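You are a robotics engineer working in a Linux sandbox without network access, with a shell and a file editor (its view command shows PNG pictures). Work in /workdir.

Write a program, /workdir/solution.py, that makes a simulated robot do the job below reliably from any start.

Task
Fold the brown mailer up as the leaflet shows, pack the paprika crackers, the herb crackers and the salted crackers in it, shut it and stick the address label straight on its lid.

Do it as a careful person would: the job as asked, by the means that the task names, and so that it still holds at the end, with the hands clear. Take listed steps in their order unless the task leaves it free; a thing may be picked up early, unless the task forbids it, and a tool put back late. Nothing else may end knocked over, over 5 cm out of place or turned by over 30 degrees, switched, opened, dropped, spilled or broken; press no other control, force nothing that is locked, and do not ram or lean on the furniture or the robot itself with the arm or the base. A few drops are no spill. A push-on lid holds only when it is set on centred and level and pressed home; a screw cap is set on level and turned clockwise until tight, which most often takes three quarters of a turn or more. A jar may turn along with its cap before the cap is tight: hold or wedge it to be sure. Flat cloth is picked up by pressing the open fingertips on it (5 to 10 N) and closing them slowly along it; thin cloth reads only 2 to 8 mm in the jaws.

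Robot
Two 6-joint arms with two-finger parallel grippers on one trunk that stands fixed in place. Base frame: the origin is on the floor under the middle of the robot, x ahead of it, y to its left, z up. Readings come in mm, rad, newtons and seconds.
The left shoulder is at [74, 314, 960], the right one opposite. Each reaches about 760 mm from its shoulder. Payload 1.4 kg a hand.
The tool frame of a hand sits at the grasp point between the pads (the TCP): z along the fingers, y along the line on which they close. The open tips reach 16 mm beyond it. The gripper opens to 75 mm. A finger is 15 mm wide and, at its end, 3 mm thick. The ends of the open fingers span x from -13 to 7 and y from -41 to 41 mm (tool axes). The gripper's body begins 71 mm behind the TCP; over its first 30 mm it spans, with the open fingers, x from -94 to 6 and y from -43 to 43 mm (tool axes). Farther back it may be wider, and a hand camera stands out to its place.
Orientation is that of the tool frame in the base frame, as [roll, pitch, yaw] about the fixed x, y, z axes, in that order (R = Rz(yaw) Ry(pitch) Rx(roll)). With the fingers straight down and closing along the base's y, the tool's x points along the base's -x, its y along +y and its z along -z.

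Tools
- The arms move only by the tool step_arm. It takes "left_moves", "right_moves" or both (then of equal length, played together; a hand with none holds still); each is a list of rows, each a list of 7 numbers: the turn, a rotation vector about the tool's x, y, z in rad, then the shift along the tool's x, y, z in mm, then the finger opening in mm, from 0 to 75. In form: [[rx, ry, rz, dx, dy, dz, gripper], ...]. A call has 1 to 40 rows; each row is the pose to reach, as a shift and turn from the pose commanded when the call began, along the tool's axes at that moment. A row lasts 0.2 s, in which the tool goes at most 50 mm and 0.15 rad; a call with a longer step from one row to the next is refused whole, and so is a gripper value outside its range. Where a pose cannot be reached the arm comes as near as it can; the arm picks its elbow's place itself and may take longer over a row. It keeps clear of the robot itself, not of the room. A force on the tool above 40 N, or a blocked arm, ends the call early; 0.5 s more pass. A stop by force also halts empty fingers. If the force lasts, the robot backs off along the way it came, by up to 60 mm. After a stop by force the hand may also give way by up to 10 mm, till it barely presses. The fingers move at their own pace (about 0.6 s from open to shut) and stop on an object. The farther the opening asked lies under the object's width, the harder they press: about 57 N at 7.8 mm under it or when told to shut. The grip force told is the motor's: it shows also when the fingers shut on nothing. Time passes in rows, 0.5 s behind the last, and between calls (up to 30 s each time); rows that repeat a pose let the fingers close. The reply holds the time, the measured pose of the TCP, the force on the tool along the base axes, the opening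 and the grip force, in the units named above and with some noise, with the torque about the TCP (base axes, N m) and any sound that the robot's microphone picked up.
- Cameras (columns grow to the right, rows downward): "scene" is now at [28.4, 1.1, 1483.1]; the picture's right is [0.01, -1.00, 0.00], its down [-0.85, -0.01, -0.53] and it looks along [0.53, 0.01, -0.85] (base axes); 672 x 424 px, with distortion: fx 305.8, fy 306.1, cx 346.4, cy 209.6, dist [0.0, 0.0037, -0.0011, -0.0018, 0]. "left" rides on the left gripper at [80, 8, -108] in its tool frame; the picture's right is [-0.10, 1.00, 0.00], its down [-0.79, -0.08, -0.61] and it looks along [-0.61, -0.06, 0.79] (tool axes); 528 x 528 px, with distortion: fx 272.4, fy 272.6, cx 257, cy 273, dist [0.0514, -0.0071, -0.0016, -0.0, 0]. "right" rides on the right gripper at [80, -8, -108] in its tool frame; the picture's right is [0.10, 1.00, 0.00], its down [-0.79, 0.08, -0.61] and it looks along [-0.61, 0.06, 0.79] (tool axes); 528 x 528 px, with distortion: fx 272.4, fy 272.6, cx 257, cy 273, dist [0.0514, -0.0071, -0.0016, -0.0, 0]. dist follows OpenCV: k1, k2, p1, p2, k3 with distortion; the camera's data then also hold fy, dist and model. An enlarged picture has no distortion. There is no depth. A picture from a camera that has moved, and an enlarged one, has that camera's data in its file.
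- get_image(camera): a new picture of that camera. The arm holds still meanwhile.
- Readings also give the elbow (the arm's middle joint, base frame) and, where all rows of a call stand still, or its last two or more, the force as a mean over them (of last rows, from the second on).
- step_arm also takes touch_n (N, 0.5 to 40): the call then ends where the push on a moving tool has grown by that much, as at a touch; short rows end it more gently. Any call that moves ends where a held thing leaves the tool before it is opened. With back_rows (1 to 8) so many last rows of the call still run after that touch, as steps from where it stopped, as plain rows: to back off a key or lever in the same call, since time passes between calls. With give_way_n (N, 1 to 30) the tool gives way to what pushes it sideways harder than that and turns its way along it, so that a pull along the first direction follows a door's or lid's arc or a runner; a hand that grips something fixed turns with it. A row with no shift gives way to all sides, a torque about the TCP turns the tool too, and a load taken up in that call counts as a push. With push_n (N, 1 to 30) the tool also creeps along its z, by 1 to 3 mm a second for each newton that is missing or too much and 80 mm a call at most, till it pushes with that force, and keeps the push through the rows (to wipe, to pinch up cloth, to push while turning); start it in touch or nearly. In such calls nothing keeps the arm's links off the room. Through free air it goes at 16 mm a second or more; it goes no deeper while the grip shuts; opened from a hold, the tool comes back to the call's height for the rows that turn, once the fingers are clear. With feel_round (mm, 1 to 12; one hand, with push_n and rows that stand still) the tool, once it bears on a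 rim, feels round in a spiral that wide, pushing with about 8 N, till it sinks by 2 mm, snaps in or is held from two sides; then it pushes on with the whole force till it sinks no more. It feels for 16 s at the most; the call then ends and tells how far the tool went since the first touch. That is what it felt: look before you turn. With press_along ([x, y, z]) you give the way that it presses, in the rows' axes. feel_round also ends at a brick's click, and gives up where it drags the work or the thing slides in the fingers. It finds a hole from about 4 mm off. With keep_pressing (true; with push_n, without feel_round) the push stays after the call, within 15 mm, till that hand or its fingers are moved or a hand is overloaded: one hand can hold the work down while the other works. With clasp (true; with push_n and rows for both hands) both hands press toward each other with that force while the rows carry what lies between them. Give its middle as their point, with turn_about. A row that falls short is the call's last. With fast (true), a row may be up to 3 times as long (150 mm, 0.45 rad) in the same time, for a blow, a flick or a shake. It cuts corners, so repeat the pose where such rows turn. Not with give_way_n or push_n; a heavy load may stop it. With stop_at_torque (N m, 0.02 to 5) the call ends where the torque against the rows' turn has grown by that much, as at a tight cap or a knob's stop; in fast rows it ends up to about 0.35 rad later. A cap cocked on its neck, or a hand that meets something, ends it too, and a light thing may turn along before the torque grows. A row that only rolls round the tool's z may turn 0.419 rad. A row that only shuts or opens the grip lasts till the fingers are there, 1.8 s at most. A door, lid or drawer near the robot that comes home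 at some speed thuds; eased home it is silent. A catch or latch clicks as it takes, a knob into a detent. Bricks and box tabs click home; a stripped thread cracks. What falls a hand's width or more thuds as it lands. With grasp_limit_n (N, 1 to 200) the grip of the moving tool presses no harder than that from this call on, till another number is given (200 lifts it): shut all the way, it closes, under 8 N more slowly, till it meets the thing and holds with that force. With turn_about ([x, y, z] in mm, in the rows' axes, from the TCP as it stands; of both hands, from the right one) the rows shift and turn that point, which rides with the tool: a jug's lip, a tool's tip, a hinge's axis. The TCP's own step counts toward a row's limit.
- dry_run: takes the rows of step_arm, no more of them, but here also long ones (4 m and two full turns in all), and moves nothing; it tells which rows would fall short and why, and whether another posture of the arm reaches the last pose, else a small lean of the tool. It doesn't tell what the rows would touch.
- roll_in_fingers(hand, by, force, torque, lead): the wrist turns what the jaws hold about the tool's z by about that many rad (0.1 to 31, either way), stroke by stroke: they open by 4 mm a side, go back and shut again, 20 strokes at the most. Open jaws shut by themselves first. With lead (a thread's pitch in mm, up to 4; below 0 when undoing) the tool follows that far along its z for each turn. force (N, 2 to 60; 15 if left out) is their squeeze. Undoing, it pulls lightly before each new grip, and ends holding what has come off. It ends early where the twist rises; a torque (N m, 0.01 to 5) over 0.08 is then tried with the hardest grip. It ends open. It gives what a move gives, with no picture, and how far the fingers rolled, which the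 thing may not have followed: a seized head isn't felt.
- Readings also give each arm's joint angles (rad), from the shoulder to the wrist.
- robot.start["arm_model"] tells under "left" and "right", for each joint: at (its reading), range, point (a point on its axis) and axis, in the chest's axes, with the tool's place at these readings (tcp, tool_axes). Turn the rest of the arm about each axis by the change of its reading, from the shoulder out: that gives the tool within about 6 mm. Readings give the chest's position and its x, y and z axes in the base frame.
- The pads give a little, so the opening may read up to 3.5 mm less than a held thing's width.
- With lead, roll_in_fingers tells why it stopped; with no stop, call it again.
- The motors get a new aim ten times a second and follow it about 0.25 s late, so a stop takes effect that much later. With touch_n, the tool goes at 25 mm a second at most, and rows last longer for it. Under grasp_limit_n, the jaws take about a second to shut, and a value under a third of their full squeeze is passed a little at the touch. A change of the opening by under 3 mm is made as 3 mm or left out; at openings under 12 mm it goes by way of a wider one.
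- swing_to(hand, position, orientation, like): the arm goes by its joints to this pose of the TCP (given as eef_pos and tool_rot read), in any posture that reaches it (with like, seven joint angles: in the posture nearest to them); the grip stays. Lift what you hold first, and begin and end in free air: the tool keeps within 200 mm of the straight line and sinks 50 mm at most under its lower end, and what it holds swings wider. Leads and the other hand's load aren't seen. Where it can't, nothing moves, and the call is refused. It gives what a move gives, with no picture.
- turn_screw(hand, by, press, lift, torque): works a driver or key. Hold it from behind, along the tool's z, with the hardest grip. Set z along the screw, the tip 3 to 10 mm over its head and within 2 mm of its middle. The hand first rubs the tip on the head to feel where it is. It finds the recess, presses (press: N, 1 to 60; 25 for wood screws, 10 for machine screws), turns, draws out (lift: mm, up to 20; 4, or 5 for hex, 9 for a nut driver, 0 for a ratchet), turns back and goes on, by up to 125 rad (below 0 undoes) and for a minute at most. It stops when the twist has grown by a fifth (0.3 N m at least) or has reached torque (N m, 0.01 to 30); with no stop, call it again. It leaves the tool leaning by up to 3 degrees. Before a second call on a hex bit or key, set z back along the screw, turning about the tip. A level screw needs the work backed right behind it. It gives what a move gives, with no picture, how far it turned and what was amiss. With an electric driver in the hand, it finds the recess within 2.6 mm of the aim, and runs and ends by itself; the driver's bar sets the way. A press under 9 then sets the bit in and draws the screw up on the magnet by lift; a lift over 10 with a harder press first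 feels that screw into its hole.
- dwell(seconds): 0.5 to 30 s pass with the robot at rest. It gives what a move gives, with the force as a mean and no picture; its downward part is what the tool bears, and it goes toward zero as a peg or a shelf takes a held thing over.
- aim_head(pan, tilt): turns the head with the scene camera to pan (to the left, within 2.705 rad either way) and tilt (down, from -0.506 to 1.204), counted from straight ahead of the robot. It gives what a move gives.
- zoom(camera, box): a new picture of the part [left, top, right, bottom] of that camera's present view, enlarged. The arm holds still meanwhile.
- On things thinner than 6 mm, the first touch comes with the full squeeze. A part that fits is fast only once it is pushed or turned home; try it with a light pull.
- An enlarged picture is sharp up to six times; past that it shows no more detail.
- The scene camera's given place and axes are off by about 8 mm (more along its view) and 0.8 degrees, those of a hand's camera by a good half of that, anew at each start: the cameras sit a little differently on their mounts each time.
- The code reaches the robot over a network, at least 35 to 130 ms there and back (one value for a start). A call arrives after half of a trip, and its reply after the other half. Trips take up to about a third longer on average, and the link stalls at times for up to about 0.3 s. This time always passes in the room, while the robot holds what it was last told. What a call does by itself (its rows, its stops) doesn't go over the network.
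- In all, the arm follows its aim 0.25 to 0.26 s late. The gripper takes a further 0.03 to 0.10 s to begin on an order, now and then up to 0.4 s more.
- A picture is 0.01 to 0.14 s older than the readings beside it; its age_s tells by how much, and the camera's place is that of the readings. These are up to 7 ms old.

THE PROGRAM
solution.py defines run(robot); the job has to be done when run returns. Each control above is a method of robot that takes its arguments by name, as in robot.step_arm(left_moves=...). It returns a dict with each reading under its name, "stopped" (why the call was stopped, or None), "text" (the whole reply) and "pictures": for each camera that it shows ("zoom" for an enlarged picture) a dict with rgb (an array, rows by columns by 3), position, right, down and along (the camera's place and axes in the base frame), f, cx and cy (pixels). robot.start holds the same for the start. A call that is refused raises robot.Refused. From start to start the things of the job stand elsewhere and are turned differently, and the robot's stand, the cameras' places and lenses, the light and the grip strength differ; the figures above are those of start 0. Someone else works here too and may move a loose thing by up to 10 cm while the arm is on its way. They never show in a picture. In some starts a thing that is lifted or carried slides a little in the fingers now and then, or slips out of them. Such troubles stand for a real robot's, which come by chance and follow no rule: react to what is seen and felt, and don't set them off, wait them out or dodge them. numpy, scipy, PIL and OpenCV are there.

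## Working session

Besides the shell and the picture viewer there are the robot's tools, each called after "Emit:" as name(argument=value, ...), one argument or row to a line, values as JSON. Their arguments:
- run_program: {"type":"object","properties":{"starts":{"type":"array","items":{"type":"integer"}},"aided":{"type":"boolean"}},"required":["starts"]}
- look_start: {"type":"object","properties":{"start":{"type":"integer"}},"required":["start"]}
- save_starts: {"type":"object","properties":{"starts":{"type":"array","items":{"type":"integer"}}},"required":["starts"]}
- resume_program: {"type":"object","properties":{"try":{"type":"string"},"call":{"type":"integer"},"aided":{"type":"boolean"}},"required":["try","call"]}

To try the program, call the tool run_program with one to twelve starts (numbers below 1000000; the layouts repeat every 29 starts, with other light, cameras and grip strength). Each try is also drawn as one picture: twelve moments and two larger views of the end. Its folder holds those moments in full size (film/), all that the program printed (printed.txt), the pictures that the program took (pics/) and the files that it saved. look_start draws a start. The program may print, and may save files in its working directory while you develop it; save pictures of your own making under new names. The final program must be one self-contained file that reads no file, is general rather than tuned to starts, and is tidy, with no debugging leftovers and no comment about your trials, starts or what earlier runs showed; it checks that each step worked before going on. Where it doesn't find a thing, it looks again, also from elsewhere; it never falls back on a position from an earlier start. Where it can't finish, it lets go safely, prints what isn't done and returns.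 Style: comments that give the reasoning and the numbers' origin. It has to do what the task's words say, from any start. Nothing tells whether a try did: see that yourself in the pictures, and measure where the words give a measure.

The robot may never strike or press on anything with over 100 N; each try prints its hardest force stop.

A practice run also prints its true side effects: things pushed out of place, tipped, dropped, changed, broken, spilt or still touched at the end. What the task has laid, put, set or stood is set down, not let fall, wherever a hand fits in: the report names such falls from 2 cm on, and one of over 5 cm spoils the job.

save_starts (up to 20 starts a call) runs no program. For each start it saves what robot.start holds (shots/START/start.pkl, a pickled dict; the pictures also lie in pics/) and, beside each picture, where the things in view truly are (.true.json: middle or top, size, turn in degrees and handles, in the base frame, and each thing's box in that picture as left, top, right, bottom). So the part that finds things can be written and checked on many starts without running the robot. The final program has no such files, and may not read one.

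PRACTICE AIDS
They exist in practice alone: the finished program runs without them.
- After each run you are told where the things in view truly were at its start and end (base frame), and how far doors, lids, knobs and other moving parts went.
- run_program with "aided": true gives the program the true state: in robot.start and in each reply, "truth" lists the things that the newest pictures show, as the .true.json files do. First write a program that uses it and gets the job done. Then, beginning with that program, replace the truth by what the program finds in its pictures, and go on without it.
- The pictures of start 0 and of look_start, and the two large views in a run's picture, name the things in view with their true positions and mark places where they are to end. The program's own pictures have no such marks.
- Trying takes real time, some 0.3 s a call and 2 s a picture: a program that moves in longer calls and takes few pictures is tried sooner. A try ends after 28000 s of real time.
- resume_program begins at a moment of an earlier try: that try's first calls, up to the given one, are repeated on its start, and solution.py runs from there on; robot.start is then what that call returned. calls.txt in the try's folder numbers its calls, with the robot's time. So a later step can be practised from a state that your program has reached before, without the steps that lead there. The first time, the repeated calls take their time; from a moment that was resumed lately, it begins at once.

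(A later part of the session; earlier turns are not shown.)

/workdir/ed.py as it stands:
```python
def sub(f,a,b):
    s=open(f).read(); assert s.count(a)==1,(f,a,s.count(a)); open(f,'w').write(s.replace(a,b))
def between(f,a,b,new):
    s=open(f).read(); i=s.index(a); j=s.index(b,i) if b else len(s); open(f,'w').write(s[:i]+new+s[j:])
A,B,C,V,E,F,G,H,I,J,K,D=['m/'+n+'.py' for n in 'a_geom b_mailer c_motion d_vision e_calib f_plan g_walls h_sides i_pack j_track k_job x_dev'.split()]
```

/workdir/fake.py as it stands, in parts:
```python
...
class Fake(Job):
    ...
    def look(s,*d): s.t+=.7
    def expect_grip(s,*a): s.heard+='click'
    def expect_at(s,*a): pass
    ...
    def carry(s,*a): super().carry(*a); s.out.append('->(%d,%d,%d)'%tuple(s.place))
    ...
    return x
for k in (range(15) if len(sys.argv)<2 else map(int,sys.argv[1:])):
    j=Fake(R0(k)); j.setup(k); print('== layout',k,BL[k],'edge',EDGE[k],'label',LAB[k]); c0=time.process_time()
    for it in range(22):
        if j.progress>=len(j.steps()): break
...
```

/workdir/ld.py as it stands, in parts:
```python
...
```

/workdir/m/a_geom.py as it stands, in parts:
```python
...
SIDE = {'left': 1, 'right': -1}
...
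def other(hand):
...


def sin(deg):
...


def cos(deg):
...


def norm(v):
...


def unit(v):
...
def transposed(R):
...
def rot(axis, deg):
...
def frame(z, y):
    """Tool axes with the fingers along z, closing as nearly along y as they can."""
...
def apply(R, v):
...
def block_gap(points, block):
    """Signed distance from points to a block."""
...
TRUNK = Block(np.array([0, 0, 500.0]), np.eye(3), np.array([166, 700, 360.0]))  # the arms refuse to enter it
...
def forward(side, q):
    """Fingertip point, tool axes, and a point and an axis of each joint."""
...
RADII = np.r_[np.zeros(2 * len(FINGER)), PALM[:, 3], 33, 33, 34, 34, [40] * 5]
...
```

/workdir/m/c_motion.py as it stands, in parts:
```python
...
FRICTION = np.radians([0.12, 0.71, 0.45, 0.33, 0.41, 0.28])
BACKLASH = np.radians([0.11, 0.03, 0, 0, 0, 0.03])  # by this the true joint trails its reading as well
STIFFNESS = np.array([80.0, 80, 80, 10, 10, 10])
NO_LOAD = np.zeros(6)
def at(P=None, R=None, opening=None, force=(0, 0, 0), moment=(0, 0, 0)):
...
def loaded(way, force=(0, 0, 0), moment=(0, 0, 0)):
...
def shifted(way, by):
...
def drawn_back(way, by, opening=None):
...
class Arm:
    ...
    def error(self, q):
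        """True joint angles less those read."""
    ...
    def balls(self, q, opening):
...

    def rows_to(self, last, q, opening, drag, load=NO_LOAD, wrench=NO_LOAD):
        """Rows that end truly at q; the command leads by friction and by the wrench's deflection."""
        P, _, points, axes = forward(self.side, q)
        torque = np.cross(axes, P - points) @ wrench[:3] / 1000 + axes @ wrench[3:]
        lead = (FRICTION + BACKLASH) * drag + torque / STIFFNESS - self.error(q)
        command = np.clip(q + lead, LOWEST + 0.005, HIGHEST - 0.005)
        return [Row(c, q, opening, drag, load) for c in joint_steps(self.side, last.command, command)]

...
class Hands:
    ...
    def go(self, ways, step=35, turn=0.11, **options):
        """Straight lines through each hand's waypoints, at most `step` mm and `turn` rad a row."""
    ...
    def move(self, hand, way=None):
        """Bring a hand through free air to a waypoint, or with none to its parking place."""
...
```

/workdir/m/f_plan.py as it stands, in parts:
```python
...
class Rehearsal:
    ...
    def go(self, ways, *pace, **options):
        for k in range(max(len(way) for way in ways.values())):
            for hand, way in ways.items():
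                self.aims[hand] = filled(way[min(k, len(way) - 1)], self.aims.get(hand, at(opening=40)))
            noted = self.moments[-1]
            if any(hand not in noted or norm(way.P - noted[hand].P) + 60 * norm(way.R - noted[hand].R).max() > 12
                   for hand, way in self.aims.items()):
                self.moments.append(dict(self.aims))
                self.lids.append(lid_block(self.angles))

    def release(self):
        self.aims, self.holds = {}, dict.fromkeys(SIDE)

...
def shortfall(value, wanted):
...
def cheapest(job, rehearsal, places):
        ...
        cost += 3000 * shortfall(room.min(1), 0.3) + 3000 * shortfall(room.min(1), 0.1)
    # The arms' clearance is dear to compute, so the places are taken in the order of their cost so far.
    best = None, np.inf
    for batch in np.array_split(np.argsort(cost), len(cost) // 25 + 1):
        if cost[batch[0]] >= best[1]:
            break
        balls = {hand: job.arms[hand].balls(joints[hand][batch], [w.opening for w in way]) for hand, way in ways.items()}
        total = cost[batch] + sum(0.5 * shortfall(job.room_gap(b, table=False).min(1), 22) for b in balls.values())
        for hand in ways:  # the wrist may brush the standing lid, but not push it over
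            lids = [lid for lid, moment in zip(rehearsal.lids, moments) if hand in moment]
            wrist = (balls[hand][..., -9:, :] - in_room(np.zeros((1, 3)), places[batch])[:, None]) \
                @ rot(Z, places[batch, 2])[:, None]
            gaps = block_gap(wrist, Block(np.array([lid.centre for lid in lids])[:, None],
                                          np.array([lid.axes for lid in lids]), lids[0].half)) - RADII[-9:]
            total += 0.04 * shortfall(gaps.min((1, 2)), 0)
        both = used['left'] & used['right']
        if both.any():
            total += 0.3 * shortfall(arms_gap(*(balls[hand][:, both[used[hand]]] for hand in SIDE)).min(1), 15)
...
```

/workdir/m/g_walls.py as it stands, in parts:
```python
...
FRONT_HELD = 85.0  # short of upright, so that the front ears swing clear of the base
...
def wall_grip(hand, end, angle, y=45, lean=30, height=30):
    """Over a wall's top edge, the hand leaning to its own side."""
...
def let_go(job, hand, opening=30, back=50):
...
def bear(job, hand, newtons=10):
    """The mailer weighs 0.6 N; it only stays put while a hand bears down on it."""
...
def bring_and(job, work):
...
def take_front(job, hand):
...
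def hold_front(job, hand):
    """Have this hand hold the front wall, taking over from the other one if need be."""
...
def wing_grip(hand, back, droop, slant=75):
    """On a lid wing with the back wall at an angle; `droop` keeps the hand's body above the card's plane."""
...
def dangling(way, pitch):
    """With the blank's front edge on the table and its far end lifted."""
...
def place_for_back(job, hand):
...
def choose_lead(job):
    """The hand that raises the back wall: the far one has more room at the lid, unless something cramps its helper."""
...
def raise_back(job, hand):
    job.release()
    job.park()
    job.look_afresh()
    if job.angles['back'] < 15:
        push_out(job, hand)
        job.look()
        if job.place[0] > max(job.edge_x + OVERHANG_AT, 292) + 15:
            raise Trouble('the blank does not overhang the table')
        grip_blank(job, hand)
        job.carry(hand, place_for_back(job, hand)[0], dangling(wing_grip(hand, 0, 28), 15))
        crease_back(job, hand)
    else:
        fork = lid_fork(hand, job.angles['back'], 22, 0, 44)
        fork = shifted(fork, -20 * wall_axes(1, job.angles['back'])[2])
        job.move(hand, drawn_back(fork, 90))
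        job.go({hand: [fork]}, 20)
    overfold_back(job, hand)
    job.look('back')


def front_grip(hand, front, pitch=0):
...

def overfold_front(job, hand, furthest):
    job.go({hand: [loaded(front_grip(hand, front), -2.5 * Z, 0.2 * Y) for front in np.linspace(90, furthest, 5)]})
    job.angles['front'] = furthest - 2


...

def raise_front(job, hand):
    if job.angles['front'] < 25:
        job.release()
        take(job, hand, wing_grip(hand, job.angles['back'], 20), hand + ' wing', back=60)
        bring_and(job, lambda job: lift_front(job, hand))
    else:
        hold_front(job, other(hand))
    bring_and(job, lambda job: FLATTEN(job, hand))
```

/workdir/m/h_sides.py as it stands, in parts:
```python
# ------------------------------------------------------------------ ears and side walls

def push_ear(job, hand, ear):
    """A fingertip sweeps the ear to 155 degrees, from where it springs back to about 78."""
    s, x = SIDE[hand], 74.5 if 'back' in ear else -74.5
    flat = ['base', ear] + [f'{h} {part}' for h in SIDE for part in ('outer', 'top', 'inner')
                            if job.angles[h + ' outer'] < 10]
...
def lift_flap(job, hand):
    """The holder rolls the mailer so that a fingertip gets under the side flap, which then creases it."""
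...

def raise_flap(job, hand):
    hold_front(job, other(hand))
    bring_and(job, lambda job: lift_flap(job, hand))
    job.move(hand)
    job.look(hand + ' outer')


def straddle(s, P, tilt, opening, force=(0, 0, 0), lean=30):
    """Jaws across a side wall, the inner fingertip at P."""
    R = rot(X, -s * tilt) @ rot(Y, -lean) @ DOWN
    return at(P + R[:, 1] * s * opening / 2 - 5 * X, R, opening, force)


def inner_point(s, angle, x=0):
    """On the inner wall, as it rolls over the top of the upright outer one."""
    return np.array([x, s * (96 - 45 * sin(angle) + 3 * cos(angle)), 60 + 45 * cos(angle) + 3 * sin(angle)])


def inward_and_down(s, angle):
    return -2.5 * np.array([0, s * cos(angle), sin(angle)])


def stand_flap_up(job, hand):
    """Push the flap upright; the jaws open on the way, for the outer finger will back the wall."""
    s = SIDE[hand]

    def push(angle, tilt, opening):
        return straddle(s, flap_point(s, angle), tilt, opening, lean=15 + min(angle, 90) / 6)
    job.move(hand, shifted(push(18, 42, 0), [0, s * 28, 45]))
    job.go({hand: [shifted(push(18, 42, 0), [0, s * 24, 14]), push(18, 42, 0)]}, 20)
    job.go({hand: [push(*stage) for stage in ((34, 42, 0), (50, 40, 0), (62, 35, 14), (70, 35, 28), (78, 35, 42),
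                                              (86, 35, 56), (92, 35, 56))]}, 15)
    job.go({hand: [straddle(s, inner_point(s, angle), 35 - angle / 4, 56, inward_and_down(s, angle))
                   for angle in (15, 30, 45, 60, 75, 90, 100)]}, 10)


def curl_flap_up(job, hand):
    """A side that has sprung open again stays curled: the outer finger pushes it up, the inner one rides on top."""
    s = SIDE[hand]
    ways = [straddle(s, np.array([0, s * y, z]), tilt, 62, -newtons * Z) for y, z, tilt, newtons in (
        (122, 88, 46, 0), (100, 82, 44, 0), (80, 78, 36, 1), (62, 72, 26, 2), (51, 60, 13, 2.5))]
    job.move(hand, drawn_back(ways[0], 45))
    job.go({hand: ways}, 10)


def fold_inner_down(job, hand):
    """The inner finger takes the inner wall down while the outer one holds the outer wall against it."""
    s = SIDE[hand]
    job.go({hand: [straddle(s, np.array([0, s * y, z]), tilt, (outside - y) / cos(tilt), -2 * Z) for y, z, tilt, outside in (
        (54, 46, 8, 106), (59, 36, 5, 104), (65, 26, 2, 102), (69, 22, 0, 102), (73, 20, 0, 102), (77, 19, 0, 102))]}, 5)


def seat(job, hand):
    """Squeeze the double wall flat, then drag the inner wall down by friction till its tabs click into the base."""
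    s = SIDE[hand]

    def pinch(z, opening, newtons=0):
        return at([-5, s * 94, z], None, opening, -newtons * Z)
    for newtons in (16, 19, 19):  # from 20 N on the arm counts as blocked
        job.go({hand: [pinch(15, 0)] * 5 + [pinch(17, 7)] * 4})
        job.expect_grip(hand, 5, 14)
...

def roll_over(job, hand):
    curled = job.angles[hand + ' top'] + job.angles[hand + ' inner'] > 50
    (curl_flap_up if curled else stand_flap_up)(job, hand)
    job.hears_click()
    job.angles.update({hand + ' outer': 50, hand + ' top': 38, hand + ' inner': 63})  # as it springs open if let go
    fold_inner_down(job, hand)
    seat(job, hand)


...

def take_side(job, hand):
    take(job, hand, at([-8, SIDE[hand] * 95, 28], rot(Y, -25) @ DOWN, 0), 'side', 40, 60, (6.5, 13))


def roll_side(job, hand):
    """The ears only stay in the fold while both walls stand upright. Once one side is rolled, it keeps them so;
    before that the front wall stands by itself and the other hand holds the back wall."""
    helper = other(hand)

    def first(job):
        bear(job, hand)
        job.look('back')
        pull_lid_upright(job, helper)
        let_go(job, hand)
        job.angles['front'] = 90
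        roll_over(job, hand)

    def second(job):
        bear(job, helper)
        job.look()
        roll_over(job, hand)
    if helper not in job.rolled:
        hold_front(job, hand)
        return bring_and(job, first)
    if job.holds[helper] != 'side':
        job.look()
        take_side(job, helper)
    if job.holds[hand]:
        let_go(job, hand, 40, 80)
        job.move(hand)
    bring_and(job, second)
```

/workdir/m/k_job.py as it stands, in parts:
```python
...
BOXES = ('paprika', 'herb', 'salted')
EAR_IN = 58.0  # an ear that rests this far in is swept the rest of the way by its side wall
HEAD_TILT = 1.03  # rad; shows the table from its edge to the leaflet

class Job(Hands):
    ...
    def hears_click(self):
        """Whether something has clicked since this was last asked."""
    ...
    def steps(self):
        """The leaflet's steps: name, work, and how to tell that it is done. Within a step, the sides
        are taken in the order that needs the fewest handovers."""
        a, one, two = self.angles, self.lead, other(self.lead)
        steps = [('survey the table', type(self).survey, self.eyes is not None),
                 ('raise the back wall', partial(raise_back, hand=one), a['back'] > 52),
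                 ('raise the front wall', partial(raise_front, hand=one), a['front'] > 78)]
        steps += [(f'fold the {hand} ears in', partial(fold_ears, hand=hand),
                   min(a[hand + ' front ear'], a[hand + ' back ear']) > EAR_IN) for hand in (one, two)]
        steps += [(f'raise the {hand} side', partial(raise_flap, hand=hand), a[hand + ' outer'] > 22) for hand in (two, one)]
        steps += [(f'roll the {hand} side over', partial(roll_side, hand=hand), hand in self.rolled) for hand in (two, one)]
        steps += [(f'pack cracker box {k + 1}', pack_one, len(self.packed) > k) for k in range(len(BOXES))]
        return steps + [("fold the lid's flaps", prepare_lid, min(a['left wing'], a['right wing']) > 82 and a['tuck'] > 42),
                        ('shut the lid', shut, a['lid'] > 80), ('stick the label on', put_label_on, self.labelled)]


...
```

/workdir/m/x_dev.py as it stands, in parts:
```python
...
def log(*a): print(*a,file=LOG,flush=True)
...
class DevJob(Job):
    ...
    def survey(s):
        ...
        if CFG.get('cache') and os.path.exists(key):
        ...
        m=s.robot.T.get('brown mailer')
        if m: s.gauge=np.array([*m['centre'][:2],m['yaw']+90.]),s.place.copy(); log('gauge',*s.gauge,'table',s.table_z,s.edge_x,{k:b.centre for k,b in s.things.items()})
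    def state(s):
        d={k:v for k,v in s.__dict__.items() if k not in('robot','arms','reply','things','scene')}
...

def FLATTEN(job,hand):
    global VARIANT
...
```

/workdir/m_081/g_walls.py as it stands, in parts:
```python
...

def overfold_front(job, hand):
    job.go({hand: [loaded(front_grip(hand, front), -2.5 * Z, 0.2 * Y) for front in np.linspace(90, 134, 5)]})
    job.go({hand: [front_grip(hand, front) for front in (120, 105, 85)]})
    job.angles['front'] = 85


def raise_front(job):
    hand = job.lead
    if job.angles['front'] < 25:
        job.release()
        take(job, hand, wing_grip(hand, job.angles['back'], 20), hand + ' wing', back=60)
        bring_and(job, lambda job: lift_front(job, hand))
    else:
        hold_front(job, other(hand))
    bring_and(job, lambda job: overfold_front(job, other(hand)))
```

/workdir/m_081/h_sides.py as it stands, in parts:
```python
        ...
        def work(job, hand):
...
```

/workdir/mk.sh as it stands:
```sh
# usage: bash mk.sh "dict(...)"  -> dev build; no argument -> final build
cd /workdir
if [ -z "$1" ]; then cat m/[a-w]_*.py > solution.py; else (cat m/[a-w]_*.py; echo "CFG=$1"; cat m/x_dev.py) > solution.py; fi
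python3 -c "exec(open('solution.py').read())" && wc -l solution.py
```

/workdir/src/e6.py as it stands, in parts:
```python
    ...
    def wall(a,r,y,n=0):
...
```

```bash
cd /workdir; cp -r m m_083; python3 - <<'E'
from ed import *
# planner: commanded pose under load
sub(C,'''    def rows_to(self, last, q, opening, drag, load=NO_LOAD, wrench=NO_LOAD):
        """Rows that end truly at q; the command leads by friction and by the wrench's deflection."""
        P, _, points, axes = forward(self.side, q)
        torque = np.cross(axes, P - points) @ wrench[:3] / 1000 + axes @ wrench[3:]
        lead = (FRICTION + BACKLASH) * drag + torque / STIFFNESS - self.error(q)
''','''    def deflection(self, q, wrench):
        """How far the joints give way while the fingertips put this force and moment on something."""
        P, _, points, axes = forward(self.side, q)
        torque = apply(np.cross(axes, P[..., None, :] - points), wrench[..., :3]) / 1000 + apply(axes, wrench[..., 3:])
        return torque / STIFFNESS

    def rows_to(self, last, q, opening, drag, load=NO_LOAD, wrench=NO_LOAD):
        """Rows that end truly at q; the command leads by friction and by the wrench's deflection."""
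        lead = (FRICTION + BACKLASH) * drag + self.deflection(q, wrench) - self.error(q)
''')
sub(F,'''            if any(hand not in noted or norm(way.P - noted[hand].P) + 60 * norm(way.R - noted[hand].R).max() > 12
                   for hand, way in self.aims.items()):''','''            if any(hand not in noted or norm(way.P - noted[hand].P) + 60 * norm(way.R - noted[hand].R).max()
                   + 1.5 * norm(way.load - noted[hand].load) > 12 for hand, way in self.aims.items()):''')
sub(F,'''        for hand in ways:  # the wrist may brush the standing lid, but not push it over
''','''        for hand, way in ways.items():
            # Under load the command lies well beyond the true pose, and the robot checks the command against its trunk.
            arm, q, loads = job.arms[hand], joints[hand][batch], np.array([w.load for w in way]).reshape(-1, 2, 3)
            hard = norm(loads[:, 0]) > 5
            if hard.any():
                wrench = (loads[hard] @ transposed(rot(Z, places[batch, 2]))[:, None]).reshape(len(batch), -1, 6)
                sent = arm.balls(q[:, hard] + arm.deflection(q[:, hard], wrench), 30)
                total += 0.5 * shortfall((block_gap(sent, TRUNK) - RADII).min((1, 2)) - job.margin, 22)
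            # The wrist may brush the standing lid, but not push it over.
''')
# front wall: twist and wait
between(G,'def overfold_front','def raise_front','''def overfold_front(job, hand):
    """Card takes its set over some seconds; folded this far, the wall stays at over 70 degrees."""
    ways = [loaded(front_grip(hand, front), -2.5 * Z, 0.2 * Y) for front in np.linspace(90, FURTHEST, 5)]
    job.go({hand: ways + ways[-1:] * DWELL})
    job.go({hand: [front_grip(hand, 105), wall_grip(hand, -1, FRONT_HELD, 60, 38)]})
    job.angles['front'] = FRONT_HELD


FURTHEST, DWELL, SWAP = 128, 14, False


''')
sub(G,"    bring_and(job, lambda job: FLATTEN(job, hand))\n","    bring_and(job, lambda job: overfold_front(job, other(hand)))\n    job.look('back')\n")
sub(G,'''        job.carry(hand, place_for_back(job, hand)[0], dangling(wing_grip(hand, 0, 28), 15))
''','''        lifted = shifted(dangling(wing_grip(hand, 0, 28), 13), 28 * Z)  # or the table's edge catches in the blank's slits
        job.go({hand: [lifted]})
        job.carry(hand, place_for_back(job, hand)[0], lifted)
        job.expect_at(hand, 18)
''')
between(H,'def raise_flap','def straddle','''def easier_side(job, sides, work, holder):
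    """The side on which work(job, side) has more room; a handover of the front wall counts a little against it."""
    def cost(side):
        def rehearsed(job):
            job.release()
            take_front(job, holder(side))
            work(job, side)
        return best_place(job, rehearsed)[1] + 40 * (job.holds[holder(side)] != 'front')
    return sides[0] if len(sides) == 1 else min(sides, key=cost)


def raise_flap(job):
    hand = easier_side(job, [hand for hand in SIDE if job.angles[hand + ' outer'] < FLAP_UP], lift_flap, other)
    hold_front(job, other(hand))
    bring_and(job, lambda job: lift_flap(job, hand))
    job.move(hand)
    job.look(hand + ' outer')


''')
between(H,'def inner_point','def inward_and_down','''def inner_point(s, angle, x=0, up=45):
    """On the inner wall, as it rolls over the top of the upright outer one."""
    return np.array([x, s * (96 - up * sin(angle) + 3 * cos(angle)), 60 + up * cos(angle) + 3 * sin(angle)])


''')
sub(H,'''                                              (86, 35, 56), (92, 35, 56))]}, 15)
    job.go({hand: [straddle(s, inner_point(s, angle), 35 - angle / 4, 56, inward_and_down(s, angle))
                   for angle in (15, 30, 45, 60, 75, 90, 100)]}, 10)
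''','''                                              (86, 35, 56), (92, 35, 56))]}, 15)


def fold_top(job, hand):
    s = SIDE[hand]
    job.go({hand: [straddle(s, inner_point(s, angle), 35 - angle / 4, 56, inward_and_down(s, angle))
                   for angle in (15, 30, 45, 60, 75, 90, 100)]}, 10)


def fold_top_and_front(job, hand):
    """While the inner finger folds the top, the outer one goes round to the front wall and keeps it upright:
    the ear of a leaning wall stands up into the fold and jams it."""
    s = SIDE[hand]

    def tips(angle, x, up, outer, aside, push=0):
        inner = inner_point(s, angle, x, up)
        span = np.multiply(outer, [1, s, 1]) - inner
        across, toward = unit(span), np.array([0.55, -s * aside, -0.8])
        opening = min(75, norm(span))
        return at(inner + across * opening / 2, frame(toward - across * (across @ toward), s * across), opening,
                  inward_and_down(s, angle) * min(1, angle / 30) + push * X)
    job.go({hand: [tips(*stage) for stage in ((6, -25, 38, (-62, 132, 68), 0.5), (14, -30, 34, (-86, 104, 62), 0.4),
                                              (26, -26, 32, (-86, 80, 52), 0.25))]}, 12)
    job.go({hand: [tips(*stage, 0.25, 0.7) for stage in ((34, -16, 32, (-70, 78, 47)), (40, -8, 32, (-56, 78, 47)))]}, 6)
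    job.go({hand: [tips(angle, -8, up, (-56, 76, 45), 0.2, 0.7)
                   for angle, up in ((52, 33), (65, 35), (78, 37), (90, 39), (100, 40), (100, 40))]}, 8)
    job.go({hand: [tips(100, x, 43, outer, 0.15) for x, outer in (
        (-12, (-72, 84, 42)), (-18, (-70, 108, 42)), (-15, (-36, 121, 42)), (-5, (-5, 110, 45)))]}, 12)
''')
between(H,'def roll_over','def take_side','''def close_low(job, hand):
    s = SIDE[hand]
    job.go({hand: [straddle(s, np.array([0, s * y, z]), tilt, (outside - y) / cos(tilt), -2 * Z) for y, z, tilt, outside in (
        (54, 46, 8, 106), (54, 34, 5, 104), (55, 22, 2, 102), (60, 15, 0, 102), (70, 14, 0, 102), (80, 14, 0, 102))]}, 5)
    job.go({hand: [at([-5, s * 94, 14], None, 0)] * 7})
    job.go({hand: [at([-5, s * 94, 16], None, 7)] * 4 + [at(force=-f * Z) for f in (3, 6, 9, 9)]})
    helper = other(hand)
    let_go(job, helper, 30, 70)
    job.angles.update({hand + ' ' + part: 90 for part in ('outer', 'top', 'inner', 'front ear', 'back ear')})
    take_front(job, helper)
    job.go({helper: [loaded(wall_grip(helper, -1, 91), np.array([2.5, 0, -6]) * k, 0.45 * k * Y) for k in (0.3, 0.6, 1, 1, 1)]})
    job.go({helper: [loaded(wall_grip(helper, -1, 90), np.array([1, 0, -6]), 0.15 * Y)]})


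def roll_over(job, hand):
    first = not job.rolled
    if job.angles[hand + ' top'] + job.angles[hand + ' inner'] > 50:
        curl_flap_up(job, hand)
    else:
        stand_flap_up(job, hand)
        (fold_top_and_front if first and not SWAP else fold_top)(job, hand)
    job.hears_click()
    job.angles.update({hand + ' outer': 50, hand + ' top': 38, hand + ' inner': 63})  # as it springs open if let go
    (close_low if first and SWAP else fold_inner_down)(job, hand)
    seat(job, hand)


def pull_lid_upright(job, hand):
    """Take the lid from its side; by it the hand holds the back wall up and the base down."""
    def grip(back, opening=0, force=(0, 0, 0)):
        R = wall_grip(hand, -1, 180 - np.clip(back, 78, 86), lean=50).R  # leaning back keeps the lid off the other hand
        return at(wall_grip(hand, 1, back, 72, height=120).P, R, opening, force)
    job.move(hand, drawn_back(grip(job.angles['back'], 70), 90))
    job.go({hand: [grip(job.angles['back'], 70), grip(72, 36)] + [grip(78)] * 3}, 15)
    job.expect_grip(hand)
    job.holds[hand] = 'lid'
    job.go({hand: [grip(back, 0, (-0.8, 0, -newtons)) for back, newtons in ((84, 2), (89, 4), (93, 6), (93, 9))]}, 8)
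    job.angles['back'] = 89


''')
between(H,'def roll_side',None,'''def roll_first(job, hand):
    bear(job, hand)
    job.look('back')
    pull_lid_upright(job, other(hand))
    let_go(job, hand)
    job.angles['front'] = 74
    roll_over(job, hand)


def roll_second(job, hand):
    bear(job, other(hand))
    job.look()
    roll_over(job, hand)


def roll_side(job):
    """The ears only stay in the fold while both walls stand upright. Once one side is rolled, it keeps them so;
    before that, the other hand has to hold the back wall."""
    if not job.rolled:
        hand = easier_side(job, list(SIDE), roll_first, lambda side: side)
        hold_front(job, hand)
        return bring_and(job, lambda job: roll_first(job, hand))
    helper, = job.rolled
    hand = other(helper)
    if job.holds[helper] != 'side':
        job.look()
        take_side(job, helper)
    if job.holds[hand]:
        let_go(job, hand, 40, 80)
        job.move(hand)
    bring_and(job, lambda job: roll_second(job, hand))


''')
sub(H,"# ------------------------------------------------------------------ ears and side walls\n","# ------------------------------------------------------------------ ears and side walls\n\nEAR_IN = 58.0  # an ear that rests this far in is swept the rest of the way by its side wall\nFLAP_UP = 17.0  # under a side flap that rests this high, a finger gets without help\n\n")
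sub(K,"EAR_IN = 58.0  # an ear that rests this far in is swept the rest of the way by its side wall\n","")
between(K,"        steps += [(f'raise the {hand} side'","        steps += [(f'pack cracker",'''        raised = sum(a[hand + ' outer'] >= FLAP_UP for hand in SIDE)
        steps += [(f'raise side wall {k + 1}', raise_flap, raised > k) for k in range(2)]
        steps += [(f'roll side wall {k + 1} over', roll_side, len(self.rolled) > k) for k in range(2)]
''')
sub(K,"a['front'] > 78","a['front'] > 65")
between(D,"def FLATTEN",None,'''def variants(job):
    global FURTHEST,DWELL,SWAP
    k=tuple(np.round(job.gauge[0][:2]).astype(int))
    FURTHEST,DWELL,SWAP={(451,-2):(128,14,False),(408,-48):(142,20,True),(350,-6):(128,14,False),(477,116):(142,110,True),(450,-120):(128,14,False),(455,-81):(128,60,False),(434,-57):(128,14,True),(426,41):(135,14,False)}.get(k,(128,14,False))
    log('variant',FURTHEST,DWELL,SWAP); job.lead=choose_lead(job)
_best=best_place
def best_place(job,work,places=None):
    c=time.process_time(); x=_best(job,work,places)
    if x[1]>60: log('  cost %.0f'%x[1],x[0],'%.1fs'%(time.process_time()-c))
    return x
''')
sub(D,"{k:b.centre for k,b in s.things.items()})\n","{k:b.centre for k,b in s.things.items()}); variants(s)\n")
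E
sed -i 's/^for k in (range(15)/if os.environ.get("SW"): SWAP=True; FURTHEST=142\nfor k in (range(15)/' fake.py
(timeout 500 python3 fake.py 0 5 10 13 > f1.txt 2>&1 &  SW=1 timeout 500 python3 fake.py 1 2 3 > f2.txt 2>&1; wait); cut -c1-220 f1.txt f2.txt
```

```text
== layout 0 (451, -2, 13) edge 335 label (492, -350, -90)
  raise back wall  58s+ 1 ->(450,-6,-20)
  raise front wall  29s+ 1 ->(440,-6,-15) ->(440,-6,25)
  fold right ears   29s+ 4 ->(420,-6,0)
  fold left ears i  41s+ 5 ->(420,-26,0)
  raise side wall   17s+ 3 ->(430,-106,-15)
  roll side wall 1  50s+ 5 [156 r:feeder=5@14] ->(450,-76,-20)
  pack crack box 1  30s+ 2 ->(440,-76,-20)
  pack crack box 3   7s+ 0 PULL
  fold lid's flaps  92s+ 5 [64 r:feeder=13@45] ->(430,-36,0)
  stick label on  48s+ 4 feeder@peel_label=-4 limit@stick_label=-3
  total 544 s + cpu 40
== layout 5 (450, -120, 0) edge 285 label (442, -450, -90)
  raise back wall  60s+ 2 [210 r:j3=0.05@27/28] ->(440,-124,30)
  raise front wall  31s+ 2 [68 r:j2=0.16@4/9] ->(370,-134,5) ->(400,-114,-40)
  fold left ears i  31s+ 4 ->(370,-154,-5)
  fold right ears   42s+ 4 [132 r:feeder=7@1] ->(360,-134,0)
  raise side wall   17s+ 3 ->(360,-144,-10)
  raise side wall   30s+ 3 ->(390,-224,-20)
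  roll side wall 1  63s+ 7 [195 r:feeder=2@14] ->(400,-154,-30)
  roll side wall 2  40s+ 2 ->(450,-154,-30)
  pack crack box 1  28s+ 2 ->(440,-154,-30)
  fold lid's flaps  92s+ 5 ->(430,-34,0)
  stick label on  48s+ 3 feeder@peel_label=-3 limit@stick_label=-3
  total 554 s + cpu 45
== layout 10 (350, -6, 4) edge 235 label (378, -371, -82)
  raise back wall  58s+ 3 ->(390,-36,30) trunk@overfold_back=14
  raise front wall  30s+ 2 ->(390,-26,20) ->(390,-16,-25)
  fold left ears i  32s+ 5 ->(430,-56,10)
  fold right ears   42s+ 4 ->(470,-26,-10)
  raise side wall   30s+ 6 [293 r:j2=0.14@5/21 r:feeder=1@6 r:trunk=5@5] ->(360,-86,-30)
  raise side wall   31s+ 3 ->(450,44,-25)
  roll side wall 1  49s+ 5 ->(430,14,-25)
  roll side wall 2  40s+ 2 ->(430,14,-20)
  fold lid's flaps  91s+ 3 ->(440,-6,0)
  stick label on  47s+ 2 feeder@peel_label=-2 limit@stick_label=-3
  total 552 s + cpu 44
== layout 13 (455, -81, -6) edge 335 label (481, -458, -88)
  raise back wall  59s+ 2 [61 r:feeder=11@17] ->(430,-71,25)
  raise front wall  30s+ 1 ->(420,-81,10) ->(450,-71,-35)
  fold left ears i  31s+ 4 ->(410,-111,0)
  fold right ears   40s+ 3 ->(400,-81,0)
  raise side wall   17s+ 2 ->(430,-81,-20)
  raise side wall   31s+ 1 ->(430,-181,-20)
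  roll side wall 1  52s+ 3 ->(430,-61,10)
  pack crack box 1  30s+ 2 ->(420,-41,0)
  pack crack box 3   8s+ 0 PULL
  fold lid's flaps  90s+ 5 ->(430,-31,0)
  stick label on  48s+ 4 feeder@peel_label=-3 limit@stick_label=-3
  total 555 s + cpu 38
== layout 1 (408, -48, -3) edge 285 label (424, -404, -94)
  raise back wall  59s+ 1 ->(410,-18,30)
  raise front wall  33s+ 1 ->(410,-18,20) ->(410,12,-55)
  fold left ears i  32s+ 4 ->(420,-28,0)
  fold right ears   42s+ 6 ->(470,-18,-10)
  raise side wall   17s+ 4 ->(420,2,-20)
  raise side wall   31s+ 2 ->(420,-98,-20)
  roll side wall 1  59s+ 6 ->(430,-8,10)
  pack crack box 1  30s+ 3 ->(430,-8,0)
  fold lid's flaps  90s+ 5 ->(420,-18,0)
  stick label on  48s+ 3 feeder@peel_label=-2 limit@stick_label=-4
  total 554 s + cpu 47
== layout 2 (477, 116, 8) edge 335 label (420, -218, -96)
  raise back wall  59s+ 2 ->(430,116,-15) limit@push_out=-7
  raise front wall  30s+ 1 ->(420,106,-10) ->(440,86,30)
  fold right ears   32s+ 5 ->(420,96,0)
  fold left ears i  42s+ 5 ->(460,86,10)
  raise side wall   17s+ 2 [321 l:j5=0.18@4/21 r:feeder=0@7] ->(440,86,20)
  raise side wall   31s+ 2 ->(440,206,20)
  roll side wall 1  58s+ 6 [103 r:feeder=9@15] ->(430,126,-10)
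  roll side wall 2  41s+ 2 ->(450,186,-10)
  pack crack box 3   7s+ 0 PULL
  fold lid's flaps  92s+ 4 [247 l:j5=0.09@66/82 r:j3=0.19@67/82 r:feeder=12@0] ->(420,56,5)
  stick label on  47s+ 2 feeder@peel_label=-1 limit@stick_label=-4
  total 557 s + cpu 40
== layout 3 (434, -57, 4) edge 285 label (426, -414, -91)
  raise back wall  59s+ 2 ->(420,-47,30)
  raise front wall  31s+ 2 ->(420,-57,15) ->(430,-87,-30)
  fold left ears i  31s+ 4 ->(420,-87,0)
  fold right ears   40s+ 4 ->(470,-57,-10) feeder@push_ear=-3
  raise side wall   18s+ 4 ->(460,-47,-30)
  raise side wall   31s+ 2 ->(390,-157,-25)
  roll side wall 1  59s+ 7 ->(460,-27,20)
  roll side wall 2  40s+ 3 ->(460,-37,20)
  pack crack box 1  30s+ 1 ->(460,-17,0)
  fold lid's flaps  90s+ 3 ->(430,-27,0)
  stick label on  48s+ 3 feeder@peel_label=-4 limit@stick_label=-3
  total 551 s + cpu 43
```

```bash
cd /workdir; sed -e 's/^    if x\[1\]>60:/    if x[1]>60 or os.environ.get("ALL"):/' -e 's/for it in range(22)/for it in range(int(os.environ.get("N",22)))/' -i fake.py; (N=5 timeout 500 python3 fake.py 10 > f1.txt 2>&1 &  N=5 ALL=1 timeout 500 python3 fake.py 2 > f2.txt 2>&1; wait); tail -2 f1.txt | cut -c1-300; tail -2 f2.txt | cut -c1-300; grep -n "^TRAY\|^FEEDER\|^LABEL\|^CRACK" m/*.py
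```

```text
  raise side wall   30s+ 8 [293 r:j2=0.14@5/21 r:feeder=1@6 r:trunk=5@5] ->(360,-86,-30)
  total 195 s + cpu 24
  raise side wall   17s+ 2 [3 ] [321 l:j5=0.18@4/21 r:feeder=0@7] [3 ] ->(440,86,20)
  total 181 s + cpu 16
m/d_vision.py:92:TRAY = np.array([260.0, 170, 22])  # as high as the boxes on it
m/d_vision.py:93:FEEDER = np.array([118.0, 120, 75])
m/d_vision.py:94:FEEDER_BEHIND = 43.0  # from the label's middle to the feeder's
m/d_vision.py:95:LABEL = np.array([80.0, 60])
m/d_vision.py:96:CRACKERS = np.array([74.0, 42, 18])
m/i_pack.py:261:LABEL_SPOT = np.array([2, -20, HINGE[2] + CARD / 2])  # as on the leaflet, beside the print on the lid
```

```bash
cd /workdir; bash mk.sh "dict(truth=1,troubles=2,tries=3,wall=3000,cache=1)"
```

```text
2331 solution.py
```

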